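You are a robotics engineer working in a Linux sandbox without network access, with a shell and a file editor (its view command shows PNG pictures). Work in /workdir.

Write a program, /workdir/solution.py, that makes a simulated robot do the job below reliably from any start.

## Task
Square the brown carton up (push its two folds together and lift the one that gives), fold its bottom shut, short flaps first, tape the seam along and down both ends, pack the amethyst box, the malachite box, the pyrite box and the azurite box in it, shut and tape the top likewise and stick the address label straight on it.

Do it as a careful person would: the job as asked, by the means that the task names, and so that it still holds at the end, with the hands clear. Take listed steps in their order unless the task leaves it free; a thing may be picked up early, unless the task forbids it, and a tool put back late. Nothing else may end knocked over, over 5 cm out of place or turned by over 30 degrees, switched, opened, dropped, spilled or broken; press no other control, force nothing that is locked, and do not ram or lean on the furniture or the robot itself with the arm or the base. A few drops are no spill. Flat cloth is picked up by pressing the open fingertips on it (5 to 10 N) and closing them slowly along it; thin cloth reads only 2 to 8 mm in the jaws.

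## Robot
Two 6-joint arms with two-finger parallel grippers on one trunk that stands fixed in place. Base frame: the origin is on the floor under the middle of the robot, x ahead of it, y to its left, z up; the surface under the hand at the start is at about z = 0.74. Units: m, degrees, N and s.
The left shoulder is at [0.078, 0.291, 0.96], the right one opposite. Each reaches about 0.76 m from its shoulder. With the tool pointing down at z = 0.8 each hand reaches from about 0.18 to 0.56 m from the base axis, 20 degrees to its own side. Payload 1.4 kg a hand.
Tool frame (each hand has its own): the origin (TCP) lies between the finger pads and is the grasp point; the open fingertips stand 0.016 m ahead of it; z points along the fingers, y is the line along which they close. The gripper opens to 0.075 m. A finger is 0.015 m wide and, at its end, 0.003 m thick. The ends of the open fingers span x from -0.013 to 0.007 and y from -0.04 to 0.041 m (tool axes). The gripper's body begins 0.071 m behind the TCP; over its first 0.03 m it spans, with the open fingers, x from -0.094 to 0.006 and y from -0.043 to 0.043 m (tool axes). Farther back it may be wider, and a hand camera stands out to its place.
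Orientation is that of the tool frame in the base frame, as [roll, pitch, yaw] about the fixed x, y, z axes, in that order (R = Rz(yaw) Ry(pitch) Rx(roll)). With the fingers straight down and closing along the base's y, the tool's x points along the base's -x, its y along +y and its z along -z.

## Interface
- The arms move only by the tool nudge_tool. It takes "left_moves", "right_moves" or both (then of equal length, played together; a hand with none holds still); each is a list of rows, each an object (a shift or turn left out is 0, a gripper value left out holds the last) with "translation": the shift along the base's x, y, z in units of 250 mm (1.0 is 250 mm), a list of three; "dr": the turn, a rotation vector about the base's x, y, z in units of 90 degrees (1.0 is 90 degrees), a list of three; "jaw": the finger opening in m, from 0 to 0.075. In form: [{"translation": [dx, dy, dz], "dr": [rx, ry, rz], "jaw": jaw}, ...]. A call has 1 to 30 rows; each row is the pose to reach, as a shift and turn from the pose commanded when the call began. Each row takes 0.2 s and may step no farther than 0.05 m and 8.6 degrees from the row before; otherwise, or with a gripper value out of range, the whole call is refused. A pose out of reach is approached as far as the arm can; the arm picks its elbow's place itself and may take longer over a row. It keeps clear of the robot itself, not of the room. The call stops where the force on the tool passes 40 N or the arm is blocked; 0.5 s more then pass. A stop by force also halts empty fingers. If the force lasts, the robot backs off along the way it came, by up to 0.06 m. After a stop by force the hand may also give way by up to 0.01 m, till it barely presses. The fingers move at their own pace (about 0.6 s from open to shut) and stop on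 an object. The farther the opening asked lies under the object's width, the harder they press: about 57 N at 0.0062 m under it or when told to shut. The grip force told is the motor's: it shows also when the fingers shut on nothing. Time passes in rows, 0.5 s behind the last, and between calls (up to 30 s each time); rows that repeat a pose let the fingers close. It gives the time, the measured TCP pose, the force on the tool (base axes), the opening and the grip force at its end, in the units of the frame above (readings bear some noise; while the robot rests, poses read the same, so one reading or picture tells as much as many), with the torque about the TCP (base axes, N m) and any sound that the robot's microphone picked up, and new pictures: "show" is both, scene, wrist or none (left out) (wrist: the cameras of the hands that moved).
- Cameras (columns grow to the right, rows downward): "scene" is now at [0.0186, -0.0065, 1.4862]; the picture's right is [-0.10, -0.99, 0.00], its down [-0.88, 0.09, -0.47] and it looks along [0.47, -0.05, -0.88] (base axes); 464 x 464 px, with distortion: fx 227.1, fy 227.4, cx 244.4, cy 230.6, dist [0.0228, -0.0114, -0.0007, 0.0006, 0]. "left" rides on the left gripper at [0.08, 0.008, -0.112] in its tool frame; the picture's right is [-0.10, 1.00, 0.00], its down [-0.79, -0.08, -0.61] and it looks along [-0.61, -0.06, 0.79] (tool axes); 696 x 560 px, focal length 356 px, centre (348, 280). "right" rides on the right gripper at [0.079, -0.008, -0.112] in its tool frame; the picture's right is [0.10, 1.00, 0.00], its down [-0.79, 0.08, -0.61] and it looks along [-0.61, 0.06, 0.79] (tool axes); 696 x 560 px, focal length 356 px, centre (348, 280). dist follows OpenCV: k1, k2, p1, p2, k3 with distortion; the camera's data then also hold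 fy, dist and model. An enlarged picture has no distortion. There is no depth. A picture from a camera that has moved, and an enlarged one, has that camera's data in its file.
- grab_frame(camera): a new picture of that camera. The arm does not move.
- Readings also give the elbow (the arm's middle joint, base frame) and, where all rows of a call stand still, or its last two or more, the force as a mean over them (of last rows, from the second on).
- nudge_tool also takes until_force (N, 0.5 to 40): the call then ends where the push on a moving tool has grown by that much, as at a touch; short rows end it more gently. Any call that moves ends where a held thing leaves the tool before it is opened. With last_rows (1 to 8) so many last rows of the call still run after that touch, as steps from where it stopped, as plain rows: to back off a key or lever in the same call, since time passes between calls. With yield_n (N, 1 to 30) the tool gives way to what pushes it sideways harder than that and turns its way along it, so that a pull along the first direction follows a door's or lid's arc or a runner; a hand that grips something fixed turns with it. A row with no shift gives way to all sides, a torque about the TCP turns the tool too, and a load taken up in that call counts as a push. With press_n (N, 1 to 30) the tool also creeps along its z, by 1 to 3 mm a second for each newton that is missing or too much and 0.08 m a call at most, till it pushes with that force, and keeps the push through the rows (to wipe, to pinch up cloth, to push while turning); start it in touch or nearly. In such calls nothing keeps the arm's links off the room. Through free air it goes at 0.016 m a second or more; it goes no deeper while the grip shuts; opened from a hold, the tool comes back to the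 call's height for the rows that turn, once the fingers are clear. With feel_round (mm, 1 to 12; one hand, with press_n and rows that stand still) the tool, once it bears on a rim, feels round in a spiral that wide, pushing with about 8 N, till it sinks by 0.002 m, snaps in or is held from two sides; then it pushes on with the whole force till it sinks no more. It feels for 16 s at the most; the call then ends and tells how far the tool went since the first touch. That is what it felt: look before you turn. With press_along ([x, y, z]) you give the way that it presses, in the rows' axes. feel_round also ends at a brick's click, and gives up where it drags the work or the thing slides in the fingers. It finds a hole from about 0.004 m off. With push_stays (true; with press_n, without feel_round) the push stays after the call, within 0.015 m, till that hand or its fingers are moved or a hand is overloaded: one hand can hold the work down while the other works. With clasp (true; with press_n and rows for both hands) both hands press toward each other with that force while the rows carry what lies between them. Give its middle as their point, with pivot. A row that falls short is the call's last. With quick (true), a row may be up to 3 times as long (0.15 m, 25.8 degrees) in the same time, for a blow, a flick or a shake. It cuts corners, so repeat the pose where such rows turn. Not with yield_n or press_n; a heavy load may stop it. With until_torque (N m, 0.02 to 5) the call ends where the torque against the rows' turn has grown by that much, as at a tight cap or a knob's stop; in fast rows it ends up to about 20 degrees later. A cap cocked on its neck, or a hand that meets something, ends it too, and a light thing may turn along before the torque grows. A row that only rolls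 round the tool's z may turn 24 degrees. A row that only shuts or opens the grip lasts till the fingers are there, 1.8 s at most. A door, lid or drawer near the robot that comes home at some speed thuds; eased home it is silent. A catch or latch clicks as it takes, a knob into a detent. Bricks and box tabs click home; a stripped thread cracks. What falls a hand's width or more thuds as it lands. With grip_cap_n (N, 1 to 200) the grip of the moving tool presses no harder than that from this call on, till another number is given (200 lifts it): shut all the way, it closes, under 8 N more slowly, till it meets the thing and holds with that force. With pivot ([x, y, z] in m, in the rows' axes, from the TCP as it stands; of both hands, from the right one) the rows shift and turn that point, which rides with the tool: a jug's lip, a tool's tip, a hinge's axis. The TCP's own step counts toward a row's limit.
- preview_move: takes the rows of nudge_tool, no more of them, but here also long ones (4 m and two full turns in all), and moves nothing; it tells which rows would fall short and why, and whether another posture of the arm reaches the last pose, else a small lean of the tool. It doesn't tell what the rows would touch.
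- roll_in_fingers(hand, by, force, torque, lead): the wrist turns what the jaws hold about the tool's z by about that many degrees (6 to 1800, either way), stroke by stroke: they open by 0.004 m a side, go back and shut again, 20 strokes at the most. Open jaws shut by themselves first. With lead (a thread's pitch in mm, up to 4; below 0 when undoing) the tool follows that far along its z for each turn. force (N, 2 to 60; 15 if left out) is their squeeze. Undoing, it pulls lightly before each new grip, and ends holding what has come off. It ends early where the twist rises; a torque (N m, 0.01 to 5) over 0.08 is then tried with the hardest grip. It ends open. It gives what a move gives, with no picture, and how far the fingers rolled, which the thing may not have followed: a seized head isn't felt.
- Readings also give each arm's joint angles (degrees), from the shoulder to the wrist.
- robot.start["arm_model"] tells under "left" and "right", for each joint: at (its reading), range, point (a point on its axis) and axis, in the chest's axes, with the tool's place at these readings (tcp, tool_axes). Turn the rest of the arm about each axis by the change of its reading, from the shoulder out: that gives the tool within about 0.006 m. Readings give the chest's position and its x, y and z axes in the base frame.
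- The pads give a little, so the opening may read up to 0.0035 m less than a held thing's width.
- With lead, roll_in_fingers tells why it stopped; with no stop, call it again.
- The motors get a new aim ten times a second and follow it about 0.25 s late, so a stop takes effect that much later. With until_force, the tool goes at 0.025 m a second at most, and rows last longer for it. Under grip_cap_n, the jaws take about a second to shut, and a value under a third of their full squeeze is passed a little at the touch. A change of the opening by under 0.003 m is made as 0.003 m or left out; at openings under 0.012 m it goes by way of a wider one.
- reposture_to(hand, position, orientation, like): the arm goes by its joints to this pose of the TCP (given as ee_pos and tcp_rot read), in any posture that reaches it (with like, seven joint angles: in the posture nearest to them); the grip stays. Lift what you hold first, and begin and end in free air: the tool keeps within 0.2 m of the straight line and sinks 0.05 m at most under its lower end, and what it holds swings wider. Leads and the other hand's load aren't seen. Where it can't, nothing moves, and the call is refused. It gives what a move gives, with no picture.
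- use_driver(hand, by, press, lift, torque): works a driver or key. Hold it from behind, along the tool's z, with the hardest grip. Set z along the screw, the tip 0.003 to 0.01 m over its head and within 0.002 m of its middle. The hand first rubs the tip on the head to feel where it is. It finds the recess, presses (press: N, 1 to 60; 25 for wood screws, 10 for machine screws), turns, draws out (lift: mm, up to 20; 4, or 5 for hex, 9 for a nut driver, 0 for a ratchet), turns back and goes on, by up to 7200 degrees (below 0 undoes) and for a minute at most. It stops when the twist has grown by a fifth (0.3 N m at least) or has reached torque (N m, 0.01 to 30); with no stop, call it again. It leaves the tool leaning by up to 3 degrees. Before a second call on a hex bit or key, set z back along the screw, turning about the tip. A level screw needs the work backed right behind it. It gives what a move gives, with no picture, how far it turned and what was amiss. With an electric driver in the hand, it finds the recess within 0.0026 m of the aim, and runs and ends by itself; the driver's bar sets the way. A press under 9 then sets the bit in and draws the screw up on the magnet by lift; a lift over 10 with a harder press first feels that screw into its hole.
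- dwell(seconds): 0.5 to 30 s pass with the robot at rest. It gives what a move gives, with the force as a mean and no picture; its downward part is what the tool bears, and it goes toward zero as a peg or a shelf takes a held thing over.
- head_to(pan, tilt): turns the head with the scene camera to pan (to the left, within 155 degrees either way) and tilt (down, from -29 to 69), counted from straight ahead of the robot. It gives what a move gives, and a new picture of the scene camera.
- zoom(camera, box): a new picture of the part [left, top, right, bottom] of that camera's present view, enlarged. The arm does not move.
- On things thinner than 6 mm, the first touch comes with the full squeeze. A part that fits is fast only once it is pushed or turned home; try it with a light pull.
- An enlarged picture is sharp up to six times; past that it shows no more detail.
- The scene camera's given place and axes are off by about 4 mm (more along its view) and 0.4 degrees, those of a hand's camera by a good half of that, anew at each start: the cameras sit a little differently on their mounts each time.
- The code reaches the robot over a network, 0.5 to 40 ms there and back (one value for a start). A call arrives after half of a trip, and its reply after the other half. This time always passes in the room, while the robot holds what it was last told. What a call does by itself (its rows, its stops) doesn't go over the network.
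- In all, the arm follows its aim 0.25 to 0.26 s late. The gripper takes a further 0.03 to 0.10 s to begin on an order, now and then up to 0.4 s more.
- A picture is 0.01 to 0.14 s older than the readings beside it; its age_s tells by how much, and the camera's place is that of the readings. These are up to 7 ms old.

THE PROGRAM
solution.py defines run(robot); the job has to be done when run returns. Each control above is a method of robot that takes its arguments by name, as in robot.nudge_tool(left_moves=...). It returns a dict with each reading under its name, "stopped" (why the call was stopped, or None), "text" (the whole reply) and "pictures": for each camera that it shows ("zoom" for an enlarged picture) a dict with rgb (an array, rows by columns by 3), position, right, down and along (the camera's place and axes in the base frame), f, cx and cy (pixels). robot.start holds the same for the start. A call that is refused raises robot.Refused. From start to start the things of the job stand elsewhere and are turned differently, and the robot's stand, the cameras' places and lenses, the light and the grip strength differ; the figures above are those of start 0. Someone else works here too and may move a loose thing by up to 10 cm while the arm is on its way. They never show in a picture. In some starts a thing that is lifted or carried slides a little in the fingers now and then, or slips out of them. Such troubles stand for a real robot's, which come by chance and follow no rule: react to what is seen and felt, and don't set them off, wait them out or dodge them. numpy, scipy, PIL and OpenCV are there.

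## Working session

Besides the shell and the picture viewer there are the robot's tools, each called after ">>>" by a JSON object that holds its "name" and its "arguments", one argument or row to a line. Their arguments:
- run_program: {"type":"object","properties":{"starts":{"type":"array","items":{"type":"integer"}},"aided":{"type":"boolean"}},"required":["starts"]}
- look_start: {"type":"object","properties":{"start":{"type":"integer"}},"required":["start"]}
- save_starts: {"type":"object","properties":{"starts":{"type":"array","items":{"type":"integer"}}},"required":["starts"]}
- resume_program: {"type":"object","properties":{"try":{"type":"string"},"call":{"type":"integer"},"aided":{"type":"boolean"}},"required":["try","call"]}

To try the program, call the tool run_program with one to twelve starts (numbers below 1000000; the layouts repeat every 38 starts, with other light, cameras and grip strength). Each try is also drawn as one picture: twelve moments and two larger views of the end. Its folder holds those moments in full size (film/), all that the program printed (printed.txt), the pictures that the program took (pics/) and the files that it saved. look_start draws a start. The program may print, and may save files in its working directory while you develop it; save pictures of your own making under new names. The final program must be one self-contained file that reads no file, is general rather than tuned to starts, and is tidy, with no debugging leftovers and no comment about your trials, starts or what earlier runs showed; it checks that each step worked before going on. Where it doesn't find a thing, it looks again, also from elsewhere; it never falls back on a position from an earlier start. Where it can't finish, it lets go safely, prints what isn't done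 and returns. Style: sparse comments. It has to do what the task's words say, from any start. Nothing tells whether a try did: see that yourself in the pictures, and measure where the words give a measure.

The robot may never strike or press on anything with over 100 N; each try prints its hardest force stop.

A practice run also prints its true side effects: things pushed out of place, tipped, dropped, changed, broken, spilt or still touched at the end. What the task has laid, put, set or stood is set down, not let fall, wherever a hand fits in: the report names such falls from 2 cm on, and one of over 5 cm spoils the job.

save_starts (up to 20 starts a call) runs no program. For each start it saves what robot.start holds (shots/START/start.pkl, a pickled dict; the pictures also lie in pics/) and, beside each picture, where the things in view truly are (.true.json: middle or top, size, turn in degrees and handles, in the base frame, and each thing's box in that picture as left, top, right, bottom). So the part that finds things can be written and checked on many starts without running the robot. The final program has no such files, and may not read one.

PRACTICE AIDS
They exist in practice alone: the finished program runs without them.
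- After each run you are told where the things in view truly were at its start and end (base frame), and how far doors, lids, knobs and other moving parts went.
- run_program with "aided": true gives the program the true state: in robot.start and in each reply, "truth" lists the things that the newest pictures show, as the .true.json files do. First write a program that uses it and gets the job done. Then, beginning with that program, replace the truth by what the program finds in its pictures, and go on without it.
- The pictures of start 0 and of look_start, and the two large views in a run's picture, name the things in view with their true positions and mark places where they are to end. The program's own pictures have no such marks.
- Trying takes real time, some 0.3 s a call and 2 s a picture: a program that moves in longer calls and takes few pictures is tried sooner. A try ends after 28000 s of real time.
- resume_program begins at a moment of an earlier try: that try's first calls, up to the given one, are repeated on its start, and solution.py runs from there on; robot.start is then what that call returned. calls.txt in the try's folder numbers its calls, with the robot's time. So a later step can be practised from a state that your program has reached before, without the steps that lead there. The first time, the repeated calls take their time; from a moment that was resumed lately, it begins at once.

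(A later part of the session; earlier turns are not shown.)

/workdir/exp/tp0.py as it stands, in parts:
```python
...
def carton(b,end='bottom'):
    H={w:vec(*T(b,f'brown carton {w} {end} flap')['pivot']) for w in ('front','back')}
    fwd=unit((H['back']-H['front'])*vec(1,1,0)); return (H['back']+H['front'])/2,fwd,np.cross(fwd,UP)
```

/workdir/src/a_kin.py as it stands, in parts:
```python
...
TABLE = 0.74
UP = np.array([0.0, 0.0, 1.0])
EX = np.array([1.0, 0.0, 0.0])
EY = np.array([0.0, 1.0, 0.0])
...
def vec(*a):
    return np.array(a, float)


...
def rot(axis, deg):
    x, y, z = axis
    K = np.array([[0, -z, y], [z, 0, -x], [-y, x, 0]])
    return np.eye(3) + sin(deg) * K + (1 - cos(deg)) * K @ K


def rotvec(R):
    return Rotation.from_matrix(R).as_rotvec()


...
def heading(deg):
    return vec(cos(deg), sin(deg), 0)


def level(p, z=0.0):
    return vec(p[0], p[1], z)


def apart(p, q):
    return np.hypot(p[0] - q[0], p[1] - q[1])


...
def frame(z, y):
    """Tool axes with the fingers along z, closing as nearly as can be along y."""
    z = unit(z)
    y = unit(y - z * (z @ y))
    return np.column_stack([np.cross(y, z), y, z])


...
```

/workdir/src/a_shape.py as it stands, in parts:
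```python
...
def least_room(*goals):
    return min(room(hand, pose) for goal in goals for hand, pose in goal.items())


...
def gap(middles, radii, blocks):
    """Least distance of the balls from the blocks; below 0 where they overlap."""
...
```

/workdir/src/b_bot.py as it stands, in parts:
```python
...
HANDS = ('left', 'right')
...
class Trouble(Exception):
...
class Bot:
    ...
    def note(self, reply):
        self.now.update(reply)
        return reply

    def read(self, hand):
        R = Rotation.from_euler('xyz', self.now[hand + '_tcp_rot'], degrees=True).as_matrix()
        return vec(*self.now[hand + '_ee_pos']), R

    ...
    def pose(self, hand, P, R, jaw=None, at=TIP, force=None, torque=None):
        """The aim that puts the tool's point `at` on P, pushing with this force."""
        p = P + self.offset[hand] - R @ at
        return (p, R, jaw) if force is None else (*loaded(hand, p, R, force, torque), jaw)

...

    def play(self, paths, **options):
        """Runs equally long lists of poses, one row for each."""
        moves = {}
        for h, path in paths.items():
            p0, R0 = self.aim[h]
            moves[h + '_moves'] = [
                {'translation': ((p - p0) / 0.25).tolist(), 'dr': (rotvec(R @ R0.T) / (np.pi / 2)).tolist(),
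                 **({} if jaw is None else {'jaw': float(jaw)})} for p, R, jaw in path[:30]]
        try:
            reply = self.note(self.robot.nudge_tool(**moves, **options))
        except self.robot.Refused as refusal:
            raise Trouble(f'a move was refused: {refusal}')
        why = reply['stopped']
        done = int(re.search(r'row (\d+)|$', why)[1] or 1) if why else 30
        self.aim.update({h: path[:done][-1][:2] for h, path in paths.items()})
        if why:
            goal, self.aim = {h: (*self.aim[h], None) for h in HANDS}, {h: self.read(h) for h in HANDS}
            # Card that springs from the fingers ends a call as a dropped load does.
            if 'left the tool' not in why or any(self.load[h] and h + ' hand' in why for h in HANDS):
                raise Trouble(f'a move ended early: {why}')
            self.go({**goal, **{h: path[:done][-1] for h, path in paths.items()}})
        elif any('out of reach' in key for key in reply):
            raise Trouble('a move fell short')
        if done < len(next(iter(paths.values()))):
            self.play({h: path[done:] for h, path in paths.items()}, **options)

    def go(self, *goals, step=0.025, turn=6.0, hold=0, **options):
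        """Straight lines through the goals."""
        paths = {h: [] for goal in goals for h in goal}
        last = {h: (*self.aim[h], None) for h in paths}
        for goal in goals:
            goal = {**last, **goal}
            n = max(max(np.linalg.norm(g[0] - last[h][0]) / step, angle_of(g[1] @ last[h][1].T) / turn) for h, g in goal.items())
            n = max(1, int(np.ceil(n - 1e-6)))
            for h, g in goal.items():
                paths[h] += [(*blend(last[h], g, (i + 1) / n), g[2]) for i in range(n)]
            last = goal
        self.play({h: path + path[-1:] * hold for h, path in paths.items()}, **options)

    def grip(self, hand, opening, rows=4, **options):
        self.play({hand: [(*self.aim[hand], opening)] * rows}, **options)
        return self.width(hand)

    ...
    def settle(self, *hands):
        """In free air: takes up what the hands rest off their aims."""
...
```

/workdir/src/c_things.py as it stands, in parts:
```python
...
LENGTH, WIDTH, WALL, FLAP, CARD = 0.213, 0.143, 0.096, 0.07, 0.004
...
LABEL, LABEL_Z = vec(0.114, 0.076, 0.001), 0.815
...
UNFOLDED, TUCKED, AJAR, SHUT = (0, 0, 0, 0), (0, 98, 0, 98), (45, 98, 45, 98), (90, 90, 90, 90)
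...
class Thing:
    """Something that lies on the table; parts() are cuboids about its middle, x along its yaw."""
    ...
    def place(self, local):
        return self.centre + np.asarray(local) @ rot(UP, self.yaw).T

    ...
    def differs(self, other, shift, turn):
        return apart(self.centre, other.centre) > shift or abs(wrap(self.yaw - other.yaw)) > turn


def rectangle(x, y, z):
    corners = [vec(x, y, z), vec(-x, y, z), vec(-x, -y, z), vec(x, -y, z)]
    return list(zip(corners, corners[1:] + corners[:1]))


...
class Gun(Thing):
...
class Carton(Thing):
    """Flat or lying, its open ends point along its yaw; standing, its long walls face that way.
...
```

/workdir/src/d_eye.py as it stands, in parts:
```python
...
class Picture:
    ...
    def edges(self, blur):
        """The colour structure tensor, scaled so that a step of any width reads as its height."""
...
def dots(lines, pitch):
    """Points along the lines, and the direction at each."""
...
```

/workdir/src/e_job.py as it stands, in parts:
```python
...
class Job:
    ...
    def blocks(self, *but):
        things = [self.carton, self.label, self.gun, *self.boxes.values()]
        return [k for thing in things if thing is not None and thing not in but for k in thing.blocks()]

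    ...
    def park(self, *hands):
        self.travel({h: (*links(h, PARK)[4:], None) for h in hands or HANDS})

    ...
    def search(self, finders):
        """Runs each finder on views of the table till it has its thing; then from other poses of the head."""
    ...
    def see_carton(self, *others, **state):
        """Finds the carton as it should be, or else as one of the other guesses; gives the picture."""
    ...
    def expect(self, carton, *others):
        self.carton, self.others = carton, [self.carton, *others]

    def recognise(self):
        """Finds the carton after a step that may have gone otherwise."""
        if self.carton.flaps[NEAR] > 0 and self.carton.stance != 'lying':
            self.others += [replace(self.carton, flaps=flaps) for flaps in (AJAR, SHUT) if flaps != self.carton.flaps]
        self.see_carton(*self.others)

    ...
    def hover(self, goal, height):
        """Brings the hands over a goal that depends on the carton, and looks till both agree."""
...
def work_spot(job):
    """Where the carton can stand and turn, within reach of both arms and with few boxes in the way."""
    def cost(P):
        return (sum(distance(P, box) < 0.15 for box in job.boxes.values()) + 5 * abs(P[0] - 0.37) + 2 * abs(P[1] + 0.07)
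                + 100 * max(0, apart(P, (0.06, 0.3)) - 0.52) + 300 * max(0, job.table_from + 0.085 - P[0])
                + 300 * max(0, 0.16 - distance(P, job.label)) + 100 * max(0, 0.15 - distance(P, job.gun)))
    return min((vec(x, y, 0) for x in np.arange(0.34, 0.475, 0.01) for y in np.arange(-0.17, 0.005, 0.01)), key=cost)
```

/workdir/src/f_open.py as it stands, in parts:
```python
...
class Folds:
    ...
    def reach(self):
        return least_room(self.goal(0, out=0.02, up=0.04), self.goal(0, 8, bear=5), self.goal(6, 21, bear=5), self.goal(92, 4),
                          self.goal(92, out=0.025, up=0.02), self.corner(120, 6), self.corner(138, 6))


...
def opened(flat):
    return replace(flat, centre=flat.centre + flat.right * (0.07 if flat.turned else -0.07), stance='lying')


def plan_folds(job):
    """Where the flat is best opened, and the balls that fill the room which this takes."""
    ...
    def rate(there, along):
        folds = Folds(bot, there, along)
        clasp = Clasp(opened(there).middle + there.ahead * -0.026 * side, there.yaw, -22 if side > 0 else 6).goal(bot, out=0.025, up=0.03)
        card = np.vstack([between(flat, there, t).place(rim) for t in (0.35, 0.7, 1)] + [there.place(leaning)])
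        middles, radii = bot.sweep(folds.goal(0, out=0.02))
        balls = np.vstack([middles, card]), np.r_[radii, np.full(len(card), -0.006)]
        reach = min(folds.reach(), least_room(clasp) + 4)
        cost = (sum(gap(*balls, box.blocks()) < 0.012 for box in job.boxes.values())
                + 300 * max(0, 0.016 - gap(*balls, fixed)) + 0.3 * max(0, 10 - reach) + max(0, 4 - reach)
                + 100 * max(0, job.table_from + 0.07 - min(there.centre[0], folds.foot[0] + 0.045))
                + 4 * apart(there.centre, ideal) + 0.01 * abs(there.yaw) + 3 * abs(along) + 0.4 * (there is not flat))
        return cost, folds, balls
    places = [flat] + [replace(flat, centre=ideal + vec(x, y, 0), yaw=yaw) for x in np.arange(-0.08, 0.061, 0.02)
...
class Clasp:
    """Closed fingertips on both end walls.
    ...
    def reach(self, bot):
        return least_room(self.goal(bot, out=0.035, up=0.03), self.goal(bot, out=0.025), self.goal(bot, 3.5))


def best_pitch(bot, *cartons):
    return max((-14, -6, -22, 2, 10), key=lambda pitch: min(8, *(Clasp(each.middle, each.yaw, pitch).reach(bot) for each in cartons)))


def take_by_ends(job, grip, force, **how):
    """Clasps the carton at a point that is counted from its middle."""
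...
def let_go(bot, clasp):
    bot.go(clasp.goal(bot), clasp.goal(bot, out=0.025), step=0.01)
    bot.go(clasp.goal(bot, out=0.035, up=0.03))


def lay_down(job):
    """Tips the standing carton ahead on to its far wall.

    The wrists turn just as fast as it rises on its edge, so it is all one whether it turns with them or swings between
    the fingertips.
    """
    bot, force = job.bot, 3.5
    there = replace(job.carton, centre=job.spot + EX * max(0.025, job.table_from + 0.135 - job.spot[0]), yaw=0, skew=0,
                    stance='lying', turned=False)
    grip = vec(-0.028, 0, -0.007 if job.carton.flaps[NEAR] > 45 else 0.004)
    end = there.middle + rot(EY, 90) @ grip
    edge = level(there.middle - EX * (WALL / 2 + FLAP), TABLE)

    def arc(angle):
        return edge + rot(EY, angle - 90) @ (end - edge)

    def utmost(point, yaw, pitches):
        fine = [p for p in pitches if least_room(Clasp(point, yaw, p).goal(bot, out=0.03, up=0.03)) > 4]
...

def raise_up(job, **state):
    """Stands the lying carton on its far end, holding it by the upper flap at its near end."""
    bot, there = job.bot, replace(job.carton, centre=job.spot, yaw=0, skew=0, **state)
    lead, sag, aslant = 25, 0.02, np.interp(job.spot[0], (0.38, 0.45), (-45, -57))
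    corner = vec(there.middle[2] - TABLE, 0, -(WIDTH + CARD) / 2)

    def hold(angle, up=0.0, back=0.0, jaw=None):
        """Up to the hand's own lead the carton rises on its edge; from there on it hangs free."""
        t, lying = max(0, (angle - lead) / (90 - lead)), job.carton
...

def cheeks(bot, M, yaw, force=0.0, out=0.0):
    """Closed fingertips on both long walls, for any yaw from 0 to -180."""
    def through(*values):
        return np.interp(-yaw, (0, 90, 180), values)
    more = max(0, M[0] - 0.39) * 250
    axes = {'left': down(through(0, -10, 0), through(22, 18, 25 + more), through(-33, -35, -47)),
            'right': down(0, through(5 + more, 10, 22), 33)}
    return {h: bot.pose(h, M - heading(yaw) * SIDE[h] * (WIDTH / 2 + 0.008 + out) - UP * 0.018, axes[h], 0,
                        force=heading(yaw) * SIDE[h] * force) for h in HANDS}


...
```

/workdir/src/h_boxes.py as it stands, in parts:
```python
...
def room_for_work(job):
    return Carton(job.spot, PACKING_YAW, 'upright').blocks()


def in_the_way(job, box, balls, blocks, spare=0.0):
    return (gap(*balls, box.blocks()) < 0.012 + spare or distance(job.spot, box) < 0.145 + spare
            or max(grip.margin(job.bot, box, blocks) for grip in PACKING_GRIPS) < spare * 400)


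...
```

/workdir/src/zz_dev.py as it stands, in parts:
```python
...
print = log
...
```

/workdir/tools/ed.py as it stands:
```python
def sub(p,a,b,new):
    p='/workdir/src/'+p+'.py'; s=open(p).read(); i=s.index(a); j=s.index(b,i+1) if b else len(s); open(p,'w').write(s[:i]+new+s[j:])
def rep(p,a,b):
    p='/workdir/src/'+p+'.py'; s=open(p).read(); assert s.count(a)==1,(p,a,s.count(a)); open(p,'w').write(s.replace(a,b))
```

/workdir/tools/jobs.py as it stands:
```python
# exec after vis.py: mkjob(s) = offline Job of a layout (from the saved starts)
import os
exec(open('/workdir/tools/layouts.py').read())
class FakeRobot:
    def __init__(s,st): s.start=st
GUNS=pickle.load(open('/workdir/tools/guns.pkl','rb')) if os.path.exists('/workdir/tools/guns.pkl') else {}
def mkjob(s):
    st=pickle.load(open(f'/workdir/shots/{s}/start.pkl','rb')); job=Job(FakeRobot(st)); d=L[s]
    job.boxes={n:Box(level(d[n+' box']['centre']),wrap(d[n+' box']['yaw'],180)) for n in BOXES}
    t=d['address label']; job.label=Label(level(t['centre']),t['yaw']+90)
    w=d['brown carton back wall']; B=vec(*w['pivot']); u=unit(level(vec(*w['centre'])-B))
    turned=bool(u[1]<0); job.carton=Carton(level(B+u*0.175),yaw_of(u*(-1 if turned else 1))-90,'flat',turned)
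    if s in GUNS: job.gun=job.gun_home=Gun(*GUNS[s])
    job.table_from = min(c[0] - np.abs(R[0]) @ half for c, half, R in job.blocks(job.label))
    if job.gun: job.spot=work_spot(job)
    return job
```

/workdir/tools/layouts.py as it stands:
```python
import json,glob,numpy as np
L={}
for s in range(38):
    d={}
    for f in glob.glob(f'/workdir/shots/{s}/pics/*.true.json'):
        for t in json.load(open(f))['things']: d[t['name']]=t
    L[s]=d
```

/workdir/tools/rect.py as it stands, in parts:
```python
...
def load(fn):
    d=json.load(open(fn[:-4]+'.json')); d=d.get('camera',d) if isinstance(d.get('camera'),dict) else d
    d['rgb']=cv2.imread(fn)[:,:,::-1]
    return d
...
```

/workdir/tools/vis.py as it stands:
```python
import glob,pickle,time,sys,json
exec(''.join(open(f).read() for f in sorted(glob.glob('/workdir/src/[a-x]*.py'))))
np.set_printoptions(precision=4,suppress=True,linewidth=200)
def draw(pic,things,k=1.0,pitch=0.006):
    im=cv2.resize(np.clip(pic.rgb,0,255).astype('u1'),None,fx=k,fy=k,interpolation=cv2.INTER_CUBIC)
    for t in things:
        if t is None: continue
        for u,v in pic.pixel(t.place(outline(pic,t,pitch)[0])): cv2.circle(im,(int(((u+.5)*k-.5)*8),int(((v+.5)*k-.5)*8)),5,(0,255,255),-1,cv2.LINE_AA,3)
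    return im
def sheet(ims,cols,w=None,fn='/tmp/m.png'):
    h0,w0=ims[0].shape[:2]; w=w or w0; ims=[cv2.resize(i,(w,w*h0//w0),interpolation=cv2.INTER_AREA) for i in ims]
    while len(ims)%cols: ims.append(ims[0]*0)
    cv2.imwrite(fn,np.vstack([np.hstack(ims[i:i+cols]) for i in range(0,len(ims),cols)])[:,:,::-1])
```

```bash
cd /workdir && cat > /tmp/q.py <<'EOF'
import sys; sys.argv=sys.argv[:1]
exec(open('/workdir/tools/vis.py').read())
exec(open('/workdir/tools/jobs.py').read())
bot=mkjob(0).bot
def holder(lying,there,aslant,lead=25):
    sag=0.02
    corner = vec(there.middle[2] - TABLE, 0, -(WIDTH + CARD) / 2)
    def hold(angle, up=0.0, back=0.0, jaw=None):
        t = max(0, (angle - lead) / (90 - lead))
        tipped = lying.middle + rot(UP, lying.yaw) @ (corner - rot(EY, min(angle, lead)) @ corner)
        middle = level(tipped + (there.middle - tipped) * t, TABLE - (rot(EY, angle) @ corner)[2] + sag + up)
        turn = rot(UP, lying.yaw * (1 - t))
        R = turn @ rot(EY, max(angle, lead)) @ frame(heading(aslant), UP)
        return {'left': bot.pose('left', middle + turn @ rot(EY, angle) @ vec(-0.088, 0.025, WIDTH / 2) - R[:, 2] * back, R, jaw)}
    return hold
for y in (-0.14,-0.07,0.0):
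  for x in (0.29,0.31,0.33,0.35,0.38,0.42,0.47):
    out=[]
    for asl in (-45,-56,-65):
        for yaw in (-12,12):
            lying=Carton(vec(x,y,0),yaw,'lying'); there=Carton(vec(max(x,0.35),-0.08,0),0,'bottom up')
            h=holder(lying,there,asl)
            a=least_room(h(0,back=0.08,jaw=0.075),h(0,-0.008,0.05,0.075),h(0,-0.012,0,0.075))
            b=least_room(*[h(t,0.016,jaw=0) for t in (25,50,70,92)],h(90,-0.012,0.065,0.03))
            out.append(f'{a:4.0f}/{b:3.0f}')
        out.append('|')
    print(x,y,*out)
EOF
python3 /tmp/q.py; for s in 17 25; do grep -E "cam|see|==" runs/093_start$s/log.txt | head -12 | cut -c1-150; done
```

```text
0.29 -0.14   -7/ 33   -7/ 33 |  -11/ 35  -11/ 40 |  -14/ 31  -15/ 31 |
0.31 -0.14   -7/ 33   -7/ 33 |   -3/ 37  -11/ 40 |   -4/ 31  -15/ 31 |
0.33 -0.14    2/ 33   -7/ 33 |   -1/ 39  -11/ 40 |    2/ 31   -9/ 31 |
0.35 -0.14    5/ 33   -2/ 33 |    6/ 40   -1/ 40 |    5/ 31   -4/ 31 |
0.38 -0.14   13/ 27   12/ 27 |    9/ 39    4/ 39 |   10/ 30    9/ 30 |
0.42 -0.14   17/ -2   21/ -4 |   15/ 31   21/ 28 |   17/ 29   17/ 29 |
0.47 -0.14   24/-43   41/-46 |   24/-13   30/-16 |   23/ 14   19/ 11 |
0.29 -0.07   -7/ 26   -7/ 33 |  -11/ 22  -11/ 27 |  -14/ 21  -15/ 21 |
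0.31 -0.07   -7/ 28   -7/ 33 |   -9/ 25  -11/ 28 |  -11/ 24  -15/ 23 |
0.33 -0.07   -2/ 30   -7/ 33 |   -8/ 27  -11/ 30 |   -8/ 27   -9/ 25 |
0.35 -0.07   -1/ 32   -2/ 33 |   -5/ 30   -1/ 31 |   -5/ 30   -4/ 27 |
0.38 -0.07    1/ 27   12/ 27 |   -1/ 35    4/ 35 |    1/ 30    2/ 30 |
0.42 -0.07    5/ -3   21/ -5 |    6/ 30   11/ 27 |    9/ 29    6/ 29 |
0.47 -0.07   13/-44   25/-47 |   15/-13   16/-16 |   20/ 14   12/ 10 |
0.29 0.0  -23/ 16   -7/ 23 |  -33/ 14  -11/ 15 |  -32/ 13  -15/ 10 |
0.31 0.0  -23/ 18   -7/ 23 |  -19/ 16  -11/ 16 |  -18/ 16  -15/ 12 |
0.33 0.0  -23/ 20   -7/ 24 |  -21/ 19  -11/ 18 |  -12/ 20  -13/ 14 |
0.35 0.0  -17/ 23   -2/ 26 |  -11/ 22   -4/ 20 |   -8/ 23  -13/ 16 |
0.38 0.0   -6/ 27    8/ 26 |   -5/ 27   -4/ 23 |   -1/ 29  -12/ 20 |
0.42 0.0   -2/ -3    8/ -6 |    2/ 30   -2/ 27 |    8/ 29   -7/ 27 |
0.47 0.0    7/-45   11/-47 |   12/-14    3/-17 |   16/ 13    1/ 10 |
== 0 survey t=0.0
  cam [-8 -4] flat [322 -53] 23 False spot [370 -70] edge 0.2 gun [392 -324] 4
== 1 calibrate t=6.5
== 2 square_up t=13.5
  316 see square_up ly[301 -37] y5 s-3 sc0.48 err  y-85 t0 W? B?/-0/?/-1 T?/-0/?/?
== 3 stand_up t=316.4
  323 see hover<raise_up<stand_up ly[301 -38] y5 s-3 sc0.50 err[-1 -2] C[294 -40 814] y-85 t0 W92 B1/-0/0/-1 T0/?/?/0
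  341 see recognise<recover ly[301 -38] y5 s-3 sc0.48 err  y-85 t0 W? B?/-0/?/-1 T?/-0/?/?
  349 see hover<raise_up<stand_up ly[301 -37] y5 s-3 sc0.49 err[-2 -1] C[294 -40 814] y-85 t0 W92 B1/-0/0/-1 T0/?/?/0
  365 see recognise<recover ly[300 -38] y5 s-3 sc0.47 err  y-85 t0 W? B?/-0/?/-1 T?/-0/?/?
  373 see hover<raise_up<stand_up ly[300 -29] y5 s5 sc0.47 err[-2 8] C[294 -40 814] y-85 t0 W92 B1/-0/0/-1 T0/?/?/0
  389 see recognise<recover ly[301 -38] y5 s-3 sc0.48 err  y-85 t0 W? B?/-0/?/-1 T?/-0/?/?
== 0 survey t=0.0
  cam [-14 1] flat [395 -157] 0 False spot [370 -70] edge 0.22 gun [429 -457] 11
== 1 calibrate t=6.1
== 2 square_up t=13.1
  122 see square_up ly[325 -58] y2 s-3 sc0.61 err[-2 -2] C[313 -54 814] y-88 t0 W? B?/-0/?/0 T?/-0/?/?
== 3 stand_up t=121.7
  128 see hover<raise_up<stand_up ly[325 -57] y2 s-3 sc0.58 err[-2 -2] C[313 -54 814] y-88 t0 W92 B0/-0/0/0 T0/?/?/0
  145 see recognise<recover ly[326 -57] y2 s-3 sc0.61 err[-2 -2] C[313 -54 814] y-88 t0 W? B?/-0/?/0 T?/-0/?/?
  153 see hover<raise_up<stand_up ly[325 -57] y2 s-3 sc0.57 err[-2 -2] C[313 -54 814] y-88 t0 W92 B0/-0/0/0 T0/?/?/0
  170 see recognise<recover ly[326 -57] y2 s-3 sc0.61 err[-2 -2] C[313 -54 814] y-88 t0 W? B?/-0/?/0 T?/-0/?/?
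  178 see hover<raise_up<stand_up ly[326 -57] y2 s-3 sc0.57 err[-2 -2] C[313 -54 814] y-88 t0 W92 B0/-0/0/0 T0/?/?/0
  194 see recognise<recover ly[326 -57] y2 s-3 sc0.61 err[-1 -2] C[313 -54 814] y-88 t0 W? B?/-0/?/0 T?/-0/?/?
```

```bash
cd /workdir && cat > /tmp/q.py <<'EOF'
import sys; sys.argv=sys.argv[:1]
exec(open('/workdir/tools/vis.py').read())
exec(open('/workdir/tools/jobs.py').read())
EDGE=pickle.load(open('/workdir/tools/edges.pkl','rb'))
for s in range(38):
    job=mkjob(s); job.table_from=EDGE[s]; job.gun=job.gun_home=Gun(vec(EDGE[s]+0.22,-0.45,0),10); job.spot=work_spot(job)
    t=time.time(); folds,balls=plan_folds(job); c=folds.carton
    n=sum(in_the_way(job,b,balls,job.label.blocks()+room_for_work(job)) for b in job.boxes.values())
    print(s,EDGE[s],'spot',job.spot[:2].round(2),'turned' if c.turned else '      ','flat',job.carton.centre[:2].round(2),round(job.carton.yaw),'->',c.centre[:2].round(2),round(c.yaw),folds.along,'lying',opened(c).centre[:2].round(2),'reach',round(folds.reach()),'boxes',n,'label',job.label.centre[:2].round(2),f'{time.time()-t:.1f}s',flush=True)
EOF
python3 /tmp/q.py
```

```text
0 0.2 spot [ 0.34 -0.14]        flat [ 0.36 -0.19] 8 -> [ 0.3  -0.18] 0 0 lying [ 0.3  -0.11] reach 19 boxes 1 label [ 0.53 -0.01] 8.2s
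1 0.25 spot [ 0.37 -0.08]        flat [ 0.46 -0.14] 7 -> [ 0.39 -0.18] -12 0 lying [ 0.4  -0.11] reach 32 boxes 2 label [0.57 0.17] 8.2s
2 0.35 spot [ 0.44 -0.05]        flat [ 0.51 -0.07] 3 -> [ 0.44 -0.15] 0 0 lying [ 0.44 -0.08] reach 20 boxes 1 label [0.67 0.23] 8.1s
3 0.25 spot [ 0.37 -0.11]        flat [ 0.42 -0.17] -11 -> [ 0.35 -0.19] 0 -0.035 lying [ 0.35 -0.12] reach 26 boxes 2 label [0.61 0.03] 8.1s
4 0.25 spot [ 0.37 -0.07]        flat [ 0.43 -0.11] 0 -> [ 0.39 -0.17] -12 0 lying [ 0.4 -0.1] reach 33 boxes 1 label [0.56 0.22] 8.1s
5 0.25 spot [ 0.37 -0.11]        flat [ 0.4  -0.23] -25 -> [ 0.37 -0.19] -12 -0.035 lying [ 0.38 -0.12] reach 12 boxes 1 label [0.58 0.09] 8.3s
6 0.2 spot [ 0.37 -0.11]        flat [ 0.32 -0.19] 9 -> [ 0.31 -0.31] 0 0 lying [ 0.31 -0.24] reach 10 boxes 1 label [0.47 0.1 ] 8.4s
7 0.25 spot [ 0.35 -0.13] turned flat [ 0.46 -0.13] 14 -> [ 0.35 -0.07] 0 0 lying [ 0.35 -0.14] reach 15 boxes 3 label [0.58 0.08] 8.4s
8 0.3 spot [ 0.39 -0.07]        flat [ 0.46 -0.23] -38 -> [ 0.39 -0.27] -12 -0.035 lying [ 0.4 -0.2] reach 25 boxes 2 label [0.65 0.14] 8.3s
9 0.2 spot [ 0.34 -0.13]        flat [ 0.4 -0.3] -3 -> [ 0.4 -0.3] -3 -0.035 lying [ 0.4  -0.23] reach 12 boxes 0 label [0.52 0.02] 8.4s
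10 0.3 spot [ 0.39 -0.07]        flat [ 0.44 -0.21] 7 -> [ 0.37 -0.17] 0 0 lying [ 0.37 -0.1 ] reach 26 boxes 1 label [0.65 0.2 ] 8.3s
11 0.2 spot [ 0.35 -0.13]        flat [ 0.38 -0.26] -1 -> [ 0.31 -0.31] 0 0 lying [ 0.31 -0.24] reach 10 boxes 2 label [0.51 0.07] 8.5s
12 0.25 spot [ 0.37 -0.11]        flat [ 0.37 -0.17] 20 -> [ 0.35 -0.19] 0 0 lying [ 0.35 -0.12] reach 25 boxes 2 label [0.55 0.11] 8.2s
13 0.2 spot [ 0.37 -0.1 ]        flat [ 0.34 -0.25] -22 -> [ 0.31 -0.12] 0 0 lying [ 0.31 -0.05] reach 22 boxes 2 label [0.53 0.07] 8.2s
14 0.3 spot [ 0.39 -0.08]        flat [ 0.49 -0.24] -5 -> [ 0.41 -0.08] 0 0 lying [ 0.41 -0.01] reach 29 boxes 3 label [0.64 0.12] 7.9s
15 0.25 spot [ 0.35 -0.12]        flat [ 0.43 -0.22] -10 -> [ 0.35 -0.12] 0 0 lying [ 0.35 -0.05] reach 32 boxes 3 label [0.56 0.07] 7.9s
16 0.2 spot [ 0.37 -0.09]        flat [ 0.42 -0.19] 21 -> [ 0.33 -0.17] 0 -0.035 lying [ 0.33 -0.1 ] reach 14 boxes 3 label [0.52 0.14] 7.8s
17 0.2 spot [ 0.37 -0.07]        flat [ 0.32 -0.06] 23 -> [ 0.39 -0.17] -12 -0.035 lying [ 0.4 -0.1] reach 31 boxes 2 label [0.44 0.22] 7.8s
18 0.25 spot [ 0.37 -0.07]        flat [ 0.43 -0.2 ] 0 -> [ 0.33 -0.17] 0 0 lying [ 0.33 -0.1 ] reach 28 boxes 2 label [0.56 0.12] 7.7s
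19 0.2 spot [ 0.37 -0.11]        flat [ 0.39 -0.29] 12 -> [ 0.31 -0.31] 0 0 lying [ 0.31 -0.24] reach 10 boxes 2 label [0.52 0.12] 7.7s
20 0.25 spot [ 0.37 -0.1 ]        flat [ 0.44 -0.16] 1 -> [ 0.33 -0.2 ] 0 -0.035 lying [ 0.33 -0.13] reach 13 boxes 2 label [0.44 0.12] 7.8s
21 0.3 spot [ 0.39 -0.12]        flat [ 0.47 -0.2 ] -8 -> [ 0.39 -0.16] 0 0 lying [ 0.39 -0.09] reach 25 boxes 2 label [0.63 0.1 ] 7.7s
22 0.3 spot [ 0.39 -0.07]        flat [ 0.46 -0.17] 16 -> [ 0.37 -0.19] 0 0 lying [ 0.37 -0.12] reach 24 boxes 2 label [0.6  0.16] 7.8s
23 0.2 spot [ 0.37 -0.07]        flat [ 0.35 -0.06] 40 -> [ 0.33 -0.17] 0 -0.035 lying [ 0.33 -0.1 ] reach 14 boxes 0 label [0.47 0.16] 8.0s
24 0.2 spot [ 0.37 -0.11]        flat [ 0.42 -0.2 ] 6 -> [ 0.33 -0.19] 0 -0.035 lying [ 0.33 -0.12] reach 13 boxes 1 label [0.52 0.07] 8.0s
25 0.2 spot [ 0.37 -0.07]        flat [ 0.38 -0.16] 0 -> [ 0.35 -0.17] -12 0 lying [ 0.36 -0.1 ] reach 24 boxes 1 label [0.51 0.17] 8.1s
26 0.25 spot [ 0.37 -0.07]        flat [ 0.43 -0.12] -28 -> [ 0.37 -0.17] 0 -0.035 lying [ 0.37 -0.1 ] reach 28 boxes 1 label [0.61 0.16] 8.0s
27 0.25 spot [ 0.37 -0.07]        flat [ 0.43 -0.16] 0 -> [ 0.39 -0.17] -12 0 lying [ 0.4 -0.1] reach 33 boxes 1 label [0.56 0.17] 8.0s
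28 0.25 spot [ 0.37 -0.07]        flat [ 0.46 -0.13] 6 -> [ 0.39 -0.17] -12 0 lying [ 0.4 -0.1] reach 33 boxes 0 label [0.57 0.26] 8.0s
29 0.2 spot [ 0.35 -0.13]        flat [ 0.34 -0.23] -8 -> [ 0.29 -0.13] 0 0 lying [ 0.29 -0.06] reach 10 boxes 3 label [0.52 0.03] 8.3s
30 0.2 spot [ 0.35 -0.11]        flat [ 0.31 -0.18] 22 -> [ 0.31 -0.31] 0 0 lying [ 0.31 -0.24] reach 10 boxes 2 label [0.41 0.12] 8.2s
31 0.25 spot [ 0.37 -0.07]        flat [ 0.43 -0.08] 30 -> [ 0.39 -0.17] -12 0 lying [ 0.4 -0.1] reach 33 boxes 1 label [0.56 0.17] 8.2s
32 0.3 spot [ 0.39 -0.07]        flat [ 0.48 -0.21] -1 -> [ 0.37 -0.17] 0 -0.035 lying [ 0.37 -0.1 ] reach 28 boxes 2 label [0.61 0.12] 7.9s
33 0.3 spot [ 0.39 -0.07]        flat [ 0.48 -0.16] -1 -> [ 0.39 -0.17] 0 0 lying [ 0.39 -0.1 ] reach 24 boxes 1 label [0.61 0.17] 8.1s
34 0.35 spot [ 0.44 -0.07]        flat [ 0.47 -0.29] 14 -> [ 0.44 -0.07] 12 0 lying [ 0.43 -0.  ] reach 13 boxes 3 label [ 0.66 -0.  ] 8.4s
35 0.25 spot [ 0.37 -0.07]        flat [ 0.42 -0.08] 19 -> [ 0.39 -0.17] -12 0 lying [ 0.4 -0.1] reach 33 boxes 0 label [0.56 0.25] 8.6s
36 0.25 spot [ 0.37 -0.07]        flat [ 0.4  -0.14] 10 -> [ 0.39 -0.17] -12 0 lying [ 0.4 -0.1] reach 33 boxes 0 label [0.6  0.16] 8.5s
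37 0.25 spot [ 0.37 -0.07]        flat [ 0.52 -0.19] 9 -> [ 0.39 -0.17] -12 0 lying [ 0.4 -0.1] reach 33 boxes 2 label [0.56 0.23] 8.5s
```

```bash
cd /workdir && cat > /tmp/q.py <<'EOF'
import sys; sys.argv=sys.argv[:1]
exec(open('/workdir/tools/vis.py').read())
exec(open('/workdir/tools/jobs.py').read())
EDGE=pickle.load(open('/workdir/tools/edges.pkl','rb'))
for s in range(38):
    job=mkjob(s); job.table_from=EDGE[s]; job.gun=job.gun_home=Gun(vec(EDGE[s]+0.22,-0.45,0),10); job.spot=work_spot(job)
    c=job.spot + EX * max(0.025, job.table_from + 0.135 - job.spot[0])
    rim=Thing(c,0).place(dots(rectangle(0.118,0.108,0.8145),0.005)[0])
    g=[1000*gap(rim,0,[b]) for b in job.label.blocks()]
    if min(g)<30: print(s,EDGE[s],'spot',job.spot[:2].round(2),'label',job.label.centre[:2].round(2),round(job.label.yaw),np.round(g))
EOF
python3 /tmp/q.py
```

```text
0 0.2 spot [ 0.34 -0.14] label [ 0.53 -0.01] 16 [-0. 17.]
6 0.2 spot [ 0.37 -0.11] label [0.47 0.1 ] -12 [48. 26.]
9 0.2 spot [ 0.34 -0.13] label [0.52 0.02] 12 [-0. 16.]
13 0.2 spot [ 0.37 -0.1 ] label [0.53 0.07] 5 [21.  2.]
18 0.25 spot [ 0.37 -0.07] label [0.56 0.12] 0 [44. 28.]
24 0.2 spot [ 0.37 -0.11] label [0.52 0.07] 18 [20.  7.]
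29 0.2 spot [ 0.35 -0.13] label [0.52 0.03] 16 [-0.  8.]
34 0.35 spot [ 0.44 -0.07] label [ 0.66 -0.  ] -6 [-0. 14.]
```

```bash
cd /workdir && cat > /tmp/e.py <<'EOF'
exec(open('/workdir/tools/ed.py').read())
# shortfalls
sub('b_bot','    def play(self, paths, **options):','    def go(self, *goals','''    def play(self, paths, slack=1.0, **options):
        """Runs equally long lists of poses, one row for each; a few rows may fall a little short."""
        moves = {}
        for h, path in paths.items():
            p0, R0 = self.aim[h]
            moves[h + '_moves'] = [
                {'translation': ((p - p0) / 0.25).tolist(), 'dr': (rotvec(R @ R0.T) / (np.pi / 2)).tolist(),
                 **({} if jaw is None else {'jaw': float(jaw)})} for p, R, jaw in path[:30]]
        try:
            reply = self.note(self.robot.nudge_tool(**moves, **options))
        except self.robot.Refused as refusal:
            raise Trouble(f'a move was refused: {refusal}')
        why = reply['stopped'] or next((text for key, text in reply.items() if 'out of reach' in key), '')
        done = int(re.search(r'row (\\d+)|$', why)[1] or 1) if why else 30
        self.aim.update({h: path[:done][-1][:2] for h, path in paths.items()})
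        if reply['stopped']:
            goal, self.aim = {h: (*self.aim[h], None) for h in HANDS}, {h: self.read(h) for h in HANDS}
            lost = [h for h in HANDS if self.load[h] and h + ' hand' in why and 'left the tool' in why]
            self.load.update(dict.fromkeys(lost, ()))
            # Card that springs from the fingers ends a call as a dropped load does.
            if lost or 'left the tool' not in why:
                raise Trouble(f'a move ended early: {why}')
            self.go({**goal, **{h: path[:done][-1] for h, path in paths.items()}})
        elif why:
            short = re.search(r'short by ([\\d.]+) m and ([\\d.]+)', why)
            slack -= max(float(short[1]) / 0.014, float(short[2]) / 9, 0.15) if short else 2
            if slack < 0:
                raise Trouble(f'a move fell short: {why}')
        if done < len(next(iter(paths.values()))):
            self.play({h: path[done:] for h, path in paths.items()}, slack, **options)

''')
sub('f_open','def lay_down(job):','    grip = vec(-0.028','''def slide(job, moved, askew=(0, 0, 0)):
    pitch = best_pitch(job.bot, job.carton, moved)
    take_by_ends(job, np.zeros(3), 3, pitch=pitch, askew=askew)
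    job.expect(moved)
    there = Clasp(moved.middle, moved.yaw, pitch, askew)
    job.bot.go(there.goal(job.bot, 3), step=0.01, turn=3)
    let_go(job.bot, there)
    job.see_carton()


@dataclass(frozen=True, eq=False)
class Raising:
    """The left hand, come aslant, on the upper flap at the near end of the lying carton, which it stands up there."""
    lying: Carton
    there: Carton
    aslant: float
    LEAD = 25

    def goal(self, bot, angle, up=0.0, back=0.0, jaw=None):
        """Up to the hand's own lead the carton rises on its edge; from there on it hangs free."""
        corner = vec(self.there.middle[2] - TABLE, 0, -(WIDTH + CARD) / 2)
        t = max(0, (angle - self.LEAD) / (90 - self.LEAD))
        tipped = self.lying.middle + rot(UP, self.lying.yaw) @ (corner - rot(EY, min(angle, self.LEAD)) @ corner)
        middle = level(tipped + (self.there.middle - tipped) * t, TABLE - (rot(EY, angle) @ corner)[2] + 0.02 + up)
        turn = rot(UP, self.lying.yaw * (1 - t))
        R = turn @ rot(EY, max(angle, self.LEAD)) @ frame(heading(self.aslant), UP)
        return {'left': bot.pose('left', middle + turn @ rot(EY, angle) @ vec(-0.088, 0.025, WIDTH / 2) - R[:, 2] * back, R, jaw)}

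    def reach(self, bot):
        return least_room(self.goal(bot, 0, 0, 0.075, 0.07), self.goal(bot, 0, -0.012, 0, 0.07), self.goal(bot, 92, 0.016))


def best_raising(job, lying, stance):
    there = replace(lying, centre=job.spot, yaw=0, skew=0, stance=stance, flaps=UNFOLDED if stance == 'upright' else lying.flaps)
    return max((Raising(lying, there, aslant) for aslant in (-45, -51, -57)), key=lambda raising: min(raising.reach(job.bot), 12))


def lying_place(job):
    """Where the carton can lie clear of the other things, and be stood up again."""
    rim, others = dots(rectangle(0.118, 0.108, 0.79), 0.02)[0], job.blocks(job.carton)

    def cost(lying):
        return (0.5 * max(0, 3 - best_raising(job, lying, 'bottom up').reach(job.bot)) + 20 * apart(lying.centre, job.spot + EX * 0.025)
                + 300 * max(0, 0.015 - gap(lying.place(rim), 0.025, others) - 0.025) + 300 * max(0, job.table_from + 0.135 - lying.centre[0]))
    return min((replace(job.carton, centre=job.spot + vec(x, y, 0), yaw=0, skew=0, stance='lying')
                for x in (0.015, 0.025, 0.035, 0.045, 0.055) for y in (0, -0.02, -0.04, -0.06)), key=cost)


def lay_down(job):
    """Tips the standing carton ahead on to its far wall.

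    The wrists turn just as fast as it rises on its edge, so it is all one whether it turns with them or swings between
    the fingertips.
    """
    bot, force, there = job.bot, 3.5, replace(lying_place(job), turned=False)
''')
sub('f_open','def raise_up(job, **state):','def cheeks(','''def raise_up(job, stance):
    """Stands the lying carton on its far end."""
    bot, lead = job.bot, Raising.LEAD
    if best_raising(job, job.carton, stance).reach(bot) < 0 and job.carton.differs(lying_place(job), 0.012, 6):
        slide(job, lying_place(job))
        job.park('right')
    raising = best_raising(job, job.carton, stance)
    job.hover(lambda: replace(raising, lying=job.carton).goal(bot, 0, 0, 0.075, 0.07), 0)
    hold = functools.partial(replace(raising, lying=job.carton).goal, bot)
    bot.go(hold(0, -0.008, 0.05))
    bot.settle('left')
    bot.go(hold(0, -0.012), step=0.012)
    bot.grip('left', 0, rows=7, grip_cap_n=9)
    job.expect(raising.there)
    bot.go(hold(lead / 3), hold(lead * 2 / 3), hold(lead), step=0.008)
    if not 0.0005 < bot.grip('left', 0, grip_cap_n=30) < 0.008:
        raise Trouble('the flap is not in the fingers')
    for angles in ((lead, 40, 50), (60, 70), (80,)):
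        bot.go(*[hold(a, 0.016) for a in angles], step=0.01, turn=4)
    bot.go(hold(92, 0.006), hold(90, -0.018), step=0.006, turn=4, hold=1)
    bot.go(hold(90, -0.018, jaw=0.03), hold=3)
    bot.go(hold(90, -0.012, 0.065), step=0.012)
    job.recognise()
    if job.carton.stance == 'lying':
        raise Trouble('the carton does not stand')


def stand_up(job):
    """A carton that lay with its bottom away from the robot needs two more quarter turns."""
    while job.carton.stance == 'lying' or job.carton.turned:
        if job.carton.stance == 'lying':
            raise_up(job, 'bottom up')
        else:
            lay_down(job)
    straighten(job)


def turn_upright(job):
    if job.carton.stance == 'bottom up':
        straighten(job)
        lay_down(job)
    if job.carton.stance == 'lying':
        raise_up(job, 'upright')


def straighten(job, yaw=0.0, within=7.0):
    """Slides the standing carton back to the work spot, and square, where it has drifted."""
    for _ in range(3):
        skew = job.carton.skew
        if not job.carton.differs(Thing(job.spot, yaw), 0.018, within) and -5 < skew < 12:
            return
        askew = EX * (0.018 if skew < -3 else 0.005 * (job.carton.stance == 'bottom up' and skew < 6))
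        slide(job, replace(job.carton, centre=job.spot, yaw=yaw, skew=0), askew)


''')
rep('f_open','''        clasp = Clasp(opened(there).middle + there.ahead * -0.026 * side, there.yaw, -22 if side > 0 else 6).goal(bot, out=0.025, up=0.03)
''','''        clasp = Clasp(opened(there).middle, there.yaw, -22 if there.centre[0] < 0.36 else -10).goal(bot, out=0.025, up=0.03)
''')
rep('f_open','''+ 0.4 * (there is not flat))''','''+ 0.4 * (there is not flat)
                + 12 * max(0, 0.36 - there.centre[0]))''')
rep('f_open','''0.015 - gap(lying.place(rim), 0.025, others) - 0.025)''','''0.015 - gap(lying.place(rim), 0, others))''')
rep('f_open','''    rim, others = dots(rectangle(0.118, 0.108, 0.79), 0.02)[0], job.blocks(job.carton)
''','''    rim, others = dots(rectangle(0.118, 0.108, LABEL_Z) + rectangle(0.118, 0.108, 0.76), 0.02)[0], job.blocks(job.carton)
''')
EOF
python3 /tmp/e.py; grep -n "raise_up\|gun_grip" src/*.py tools/dry.py | cut -c1-160
```

```text
src/e_job.py:14:        self.camera = self.carton = self.label = self.gun = self.gun_home = self.gun_grip = self.spot = None
src/f_open.py:293:def raise_up(job, stance):
src/f_open.py:324:            raise_up(job, 'bottom up')
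src/f_open.py:335:        raise_up(job, 'upright')
src/i_tape.py:63:    job.gun, job.gun_grip = None, grip
src/i_tape.py:69:    bot, grip = job.bot, job.gun_grip
src/i_tape.py:73:    job.gun, job.gun_grip = there, None
src/z_run.py:15:    has_gun = hand == 'right' and job.gun_grip is not None
src/z_run.py:34:        job.gun_grip = None
src/z_run.py:38:        if hand == 'right' and job.gun_grip is not None:
src/zz_dev.py:30:    if JOB.gun_grip is not WORKING: return ''
```

```bash
cd /workdir && tail -32 runs/093_start14/moves.txt | head -24 | cut -c1-190; echo; grep -n "left the tool" -B3 runs/092_start*/log.txt runs/09[01]_start*/log.txt | cut -c1-200 | head -40
```

```text
1051 draw_back<try_to<let_go_safely l[128 478 1021] e[2 -3 -3] w75   y97 t90 W? B?/?/?/? T?/?/?/? 
1052 draw_back<try_to<let_go_safely r[136 -485 936] e[-1 1 0] w0   y97 t90 W? B?/?/?/? T?/?/?/? 
1054 draw_back<try_to<let_go_safely r[133 -479 987] e[-0 2 1] w0   y97 t90 W? B?/?/?/? T?/?/?/? 
1055 draw_back<try_to<let_go_safely r[134 -479 1030] e[1 2 4] w0   y97 t90 W? B?/?/?/? T?/?/?/? 
1056 travel<travel<park<try_to<let_ l[137 487 931] e[6 -0 0] w75 r[137 -488 936] e[1 -1 5] w0   y97 t90 W? B?/?/?/? T?/?/?/? 
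1057 settle<try_to<let_go_safely<re l[131 487 929] e[0 -1 -1] w75 r[136 -486 930] e[-1 1 -0] w0   y97 t90 W? B?/?/?/? T?/?/?/? 
1058 travel<travel<park<look_round< l[131 487 929] e[0 -1 -1] w75 r[136 -486 930] e[-1 1 -0] w0   y97 t90 W? B?/?/?/? T?/?/?/? 
1064 draw_back<try_to<let_go_safely l[129 484 932] e[-1 -3 -2] w75   y97 t90 W? B?/?/?/? T?/?/?/? 
1065 draw_back<try_to<let_go_safely l[123 477 980] e[-4 -4 -4] w75   y97 t90 W? B?/?/?/? T?/?/?/? 
1067 draw_back<try_to<let_go_safely l[123 477 1021] e[-5 -4 -3] w75   y97 t90 W? B?/?/?/? T?/?/?/? 
1067 draw_back<try_to<let_go_safely r[136 -485 932] e[-0 1 -4] w0   y97 t90 W? B?/?/?/? T?/?/?/? 
1069 draw_back<try_to<let_go_safely r[132 -478 982] e[-0 3 -3] w0   y97 t90 W? B?/?/?/? T?/?/?/? 
1070 draw_back<try_to<let_go_safely r[132 -477 1023] e[-1 3 -2] w0   y97 t90 W? B?/?/?/? T?/?/?/? 
1071 travel<travel<park<try_to<let_ l[129 486 932] e[-1 -2 1] w75 r[138 -486 932] e[1 1 1] w0   y97 t90 W? B?/?/?/? T?/?/?/? 
1072 travel<travel<park<look_round< l[130 486 931] e[-1 -2 1] w75 r[138 -486 932] e[1 1 1] w0   y97 t90 W? B?/?/?/? T?/?/?/? 
1078 draw_back<try_to<let_go_safely l[127 481 933] e[-2 -5 -3] w75   y97 t90 W? B?/?/?/? T?/?/?/? 
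1080 draw_back<try_to<let_go_safely l[123 476 981] e[-3 -4 -5] w75   y97 t90 W? B?/?/?/? T?/?/?/? 
1081 draw_back<try_to<let_go_safely l[123 476 1022] e[-3 -3 -4] w75   y97 t90 W? B?/?/?/? T?/?/?/? 
1082 draw_back<try_to<let_go_safely r[137 -483 935] e[-1 3 -2] w0   y97 t90 W? B?/?/?/? T?/?/?/? 
1083 draw_back<try_to<let_go_safely r[133 -477 983] e[-1 2 -3] w0   y97 t90 W? B?/?/?/? T?/?/?/? 
1085 draw_back<try_to<let_go_safely r[134 -477 1023] e[-0 2 -3] w0   y97 t90 W? B?/?/?/? T?/?/?/? 
1086 travel<travel<park<try_to<let_ l[128 486 931] e[-2 -2 -0] w75 r[136 -488 933] e[-0 -1 2] w0   y97 t90 W? B?/?/?/? T?/?/?/? 
1087 settle<try_to<let_go_safely<re l[129 486 929] e[-2 -2 -2] w75   y97 t90 W? B?/?/?/? T?/?/?/? 
1088 travel<travel<park<look_round< l[130 485 928] e[-1 -2 -3] w75 r[136 -487 932] e[-0 -0 1] w0   y97 t90 W? B?/?/?/? T?/?/?/? 

runs/092_start8/log.txt-43-  455 see stroke<tape_end bo[403 -87] y2 s2 sc0.46 err[0 1] C[395 -90 859] y93 t90 W89 B101/103/91/91 T?/-0/?/?
runs/092_start8/log.txt-44-   touch [51 47 38 31 23 17 10 10 9]
runs/092_start8/log.txt-45-   roller [-10 20 0] [-7 17 -6]
runs/092_start8/log.txt:46:  TROUBLE: a move ended early: stopped in row 4 (right hand): the held thing left the tool; the commanded pose is now the measured one
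--
runs/090_start8/log.txt-3-== 1 calibrate t=5.2
runs/090_start8/log.txt-4-  offsets [-6 -8 0] [-6 -1 0]
runs/090_start8/log.txt-5-== 2 square_up t=14.7
runs/090_start8/log.txt:6:  TROUBLE a move ended early: stopped in row 5 (left hand): the held thing left the tool; the commanded pose is now the measured one
```

```bash
cd /workdir && grep -l "left the tool" runs/0[6-9]*/log.txt | while read f; do echo "$f: $(grep -E '^==|left the tool' $f | grep -B1 'left the tool' | grep -v '^--' | cut -c1-75 | tr '\n' ' ' | sed 's/TROUBLE: a move ended early: stopped in//g' | cut -c1-200)"; done; ls -d runs/0[6-9]* | wc -l
```

```text
runs/065_start4/log.txt: == 3 fold_shut t=76.4   TROUBLE a move ended early: stopped in row 2 (left hand): the held thing  FAILED Trouble('a move ended early: stopped in row 2 (left hand): the held  
runs/086_start20/log.txt: == 2 square_up t=15.9   TROUBLE a move ended early: stopped in row 5 (left hand): the held thing  
runs/090_start8/log.txt: == 2 square_up t=14.7   TROUBLE a move ended early: stopped in row 5 (left hand): the held thing  
runs/092_start8/log.txt: == 8 tape_end t=423.7    row 4 (right hand): the held thin 
runs/093_start10/log.txt: == 2 square_up t=13.1    row 5 (left hand): the held thing == 4 fold_short_flaps t=156.3    row 1 (left hand): the held thing a move ended early: stopped in row 5 (left hand): the held thing left the 
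runs/093_start14/log.txt: == 13 tape_end t=1013.0    row 1 (right hand): the held thin 
runs/093_start17/log.txt: == 2 square_up t=13.5    row 7 (right hand): the held thin 
runs/093_start33/log.txt: == 6 tape_end t=238.3    row 16 (right hand): the held thi 
runs/093_start7/log.txt: == 2 square_up t=14.3    row 5 (right hand): the held thin 
89
```

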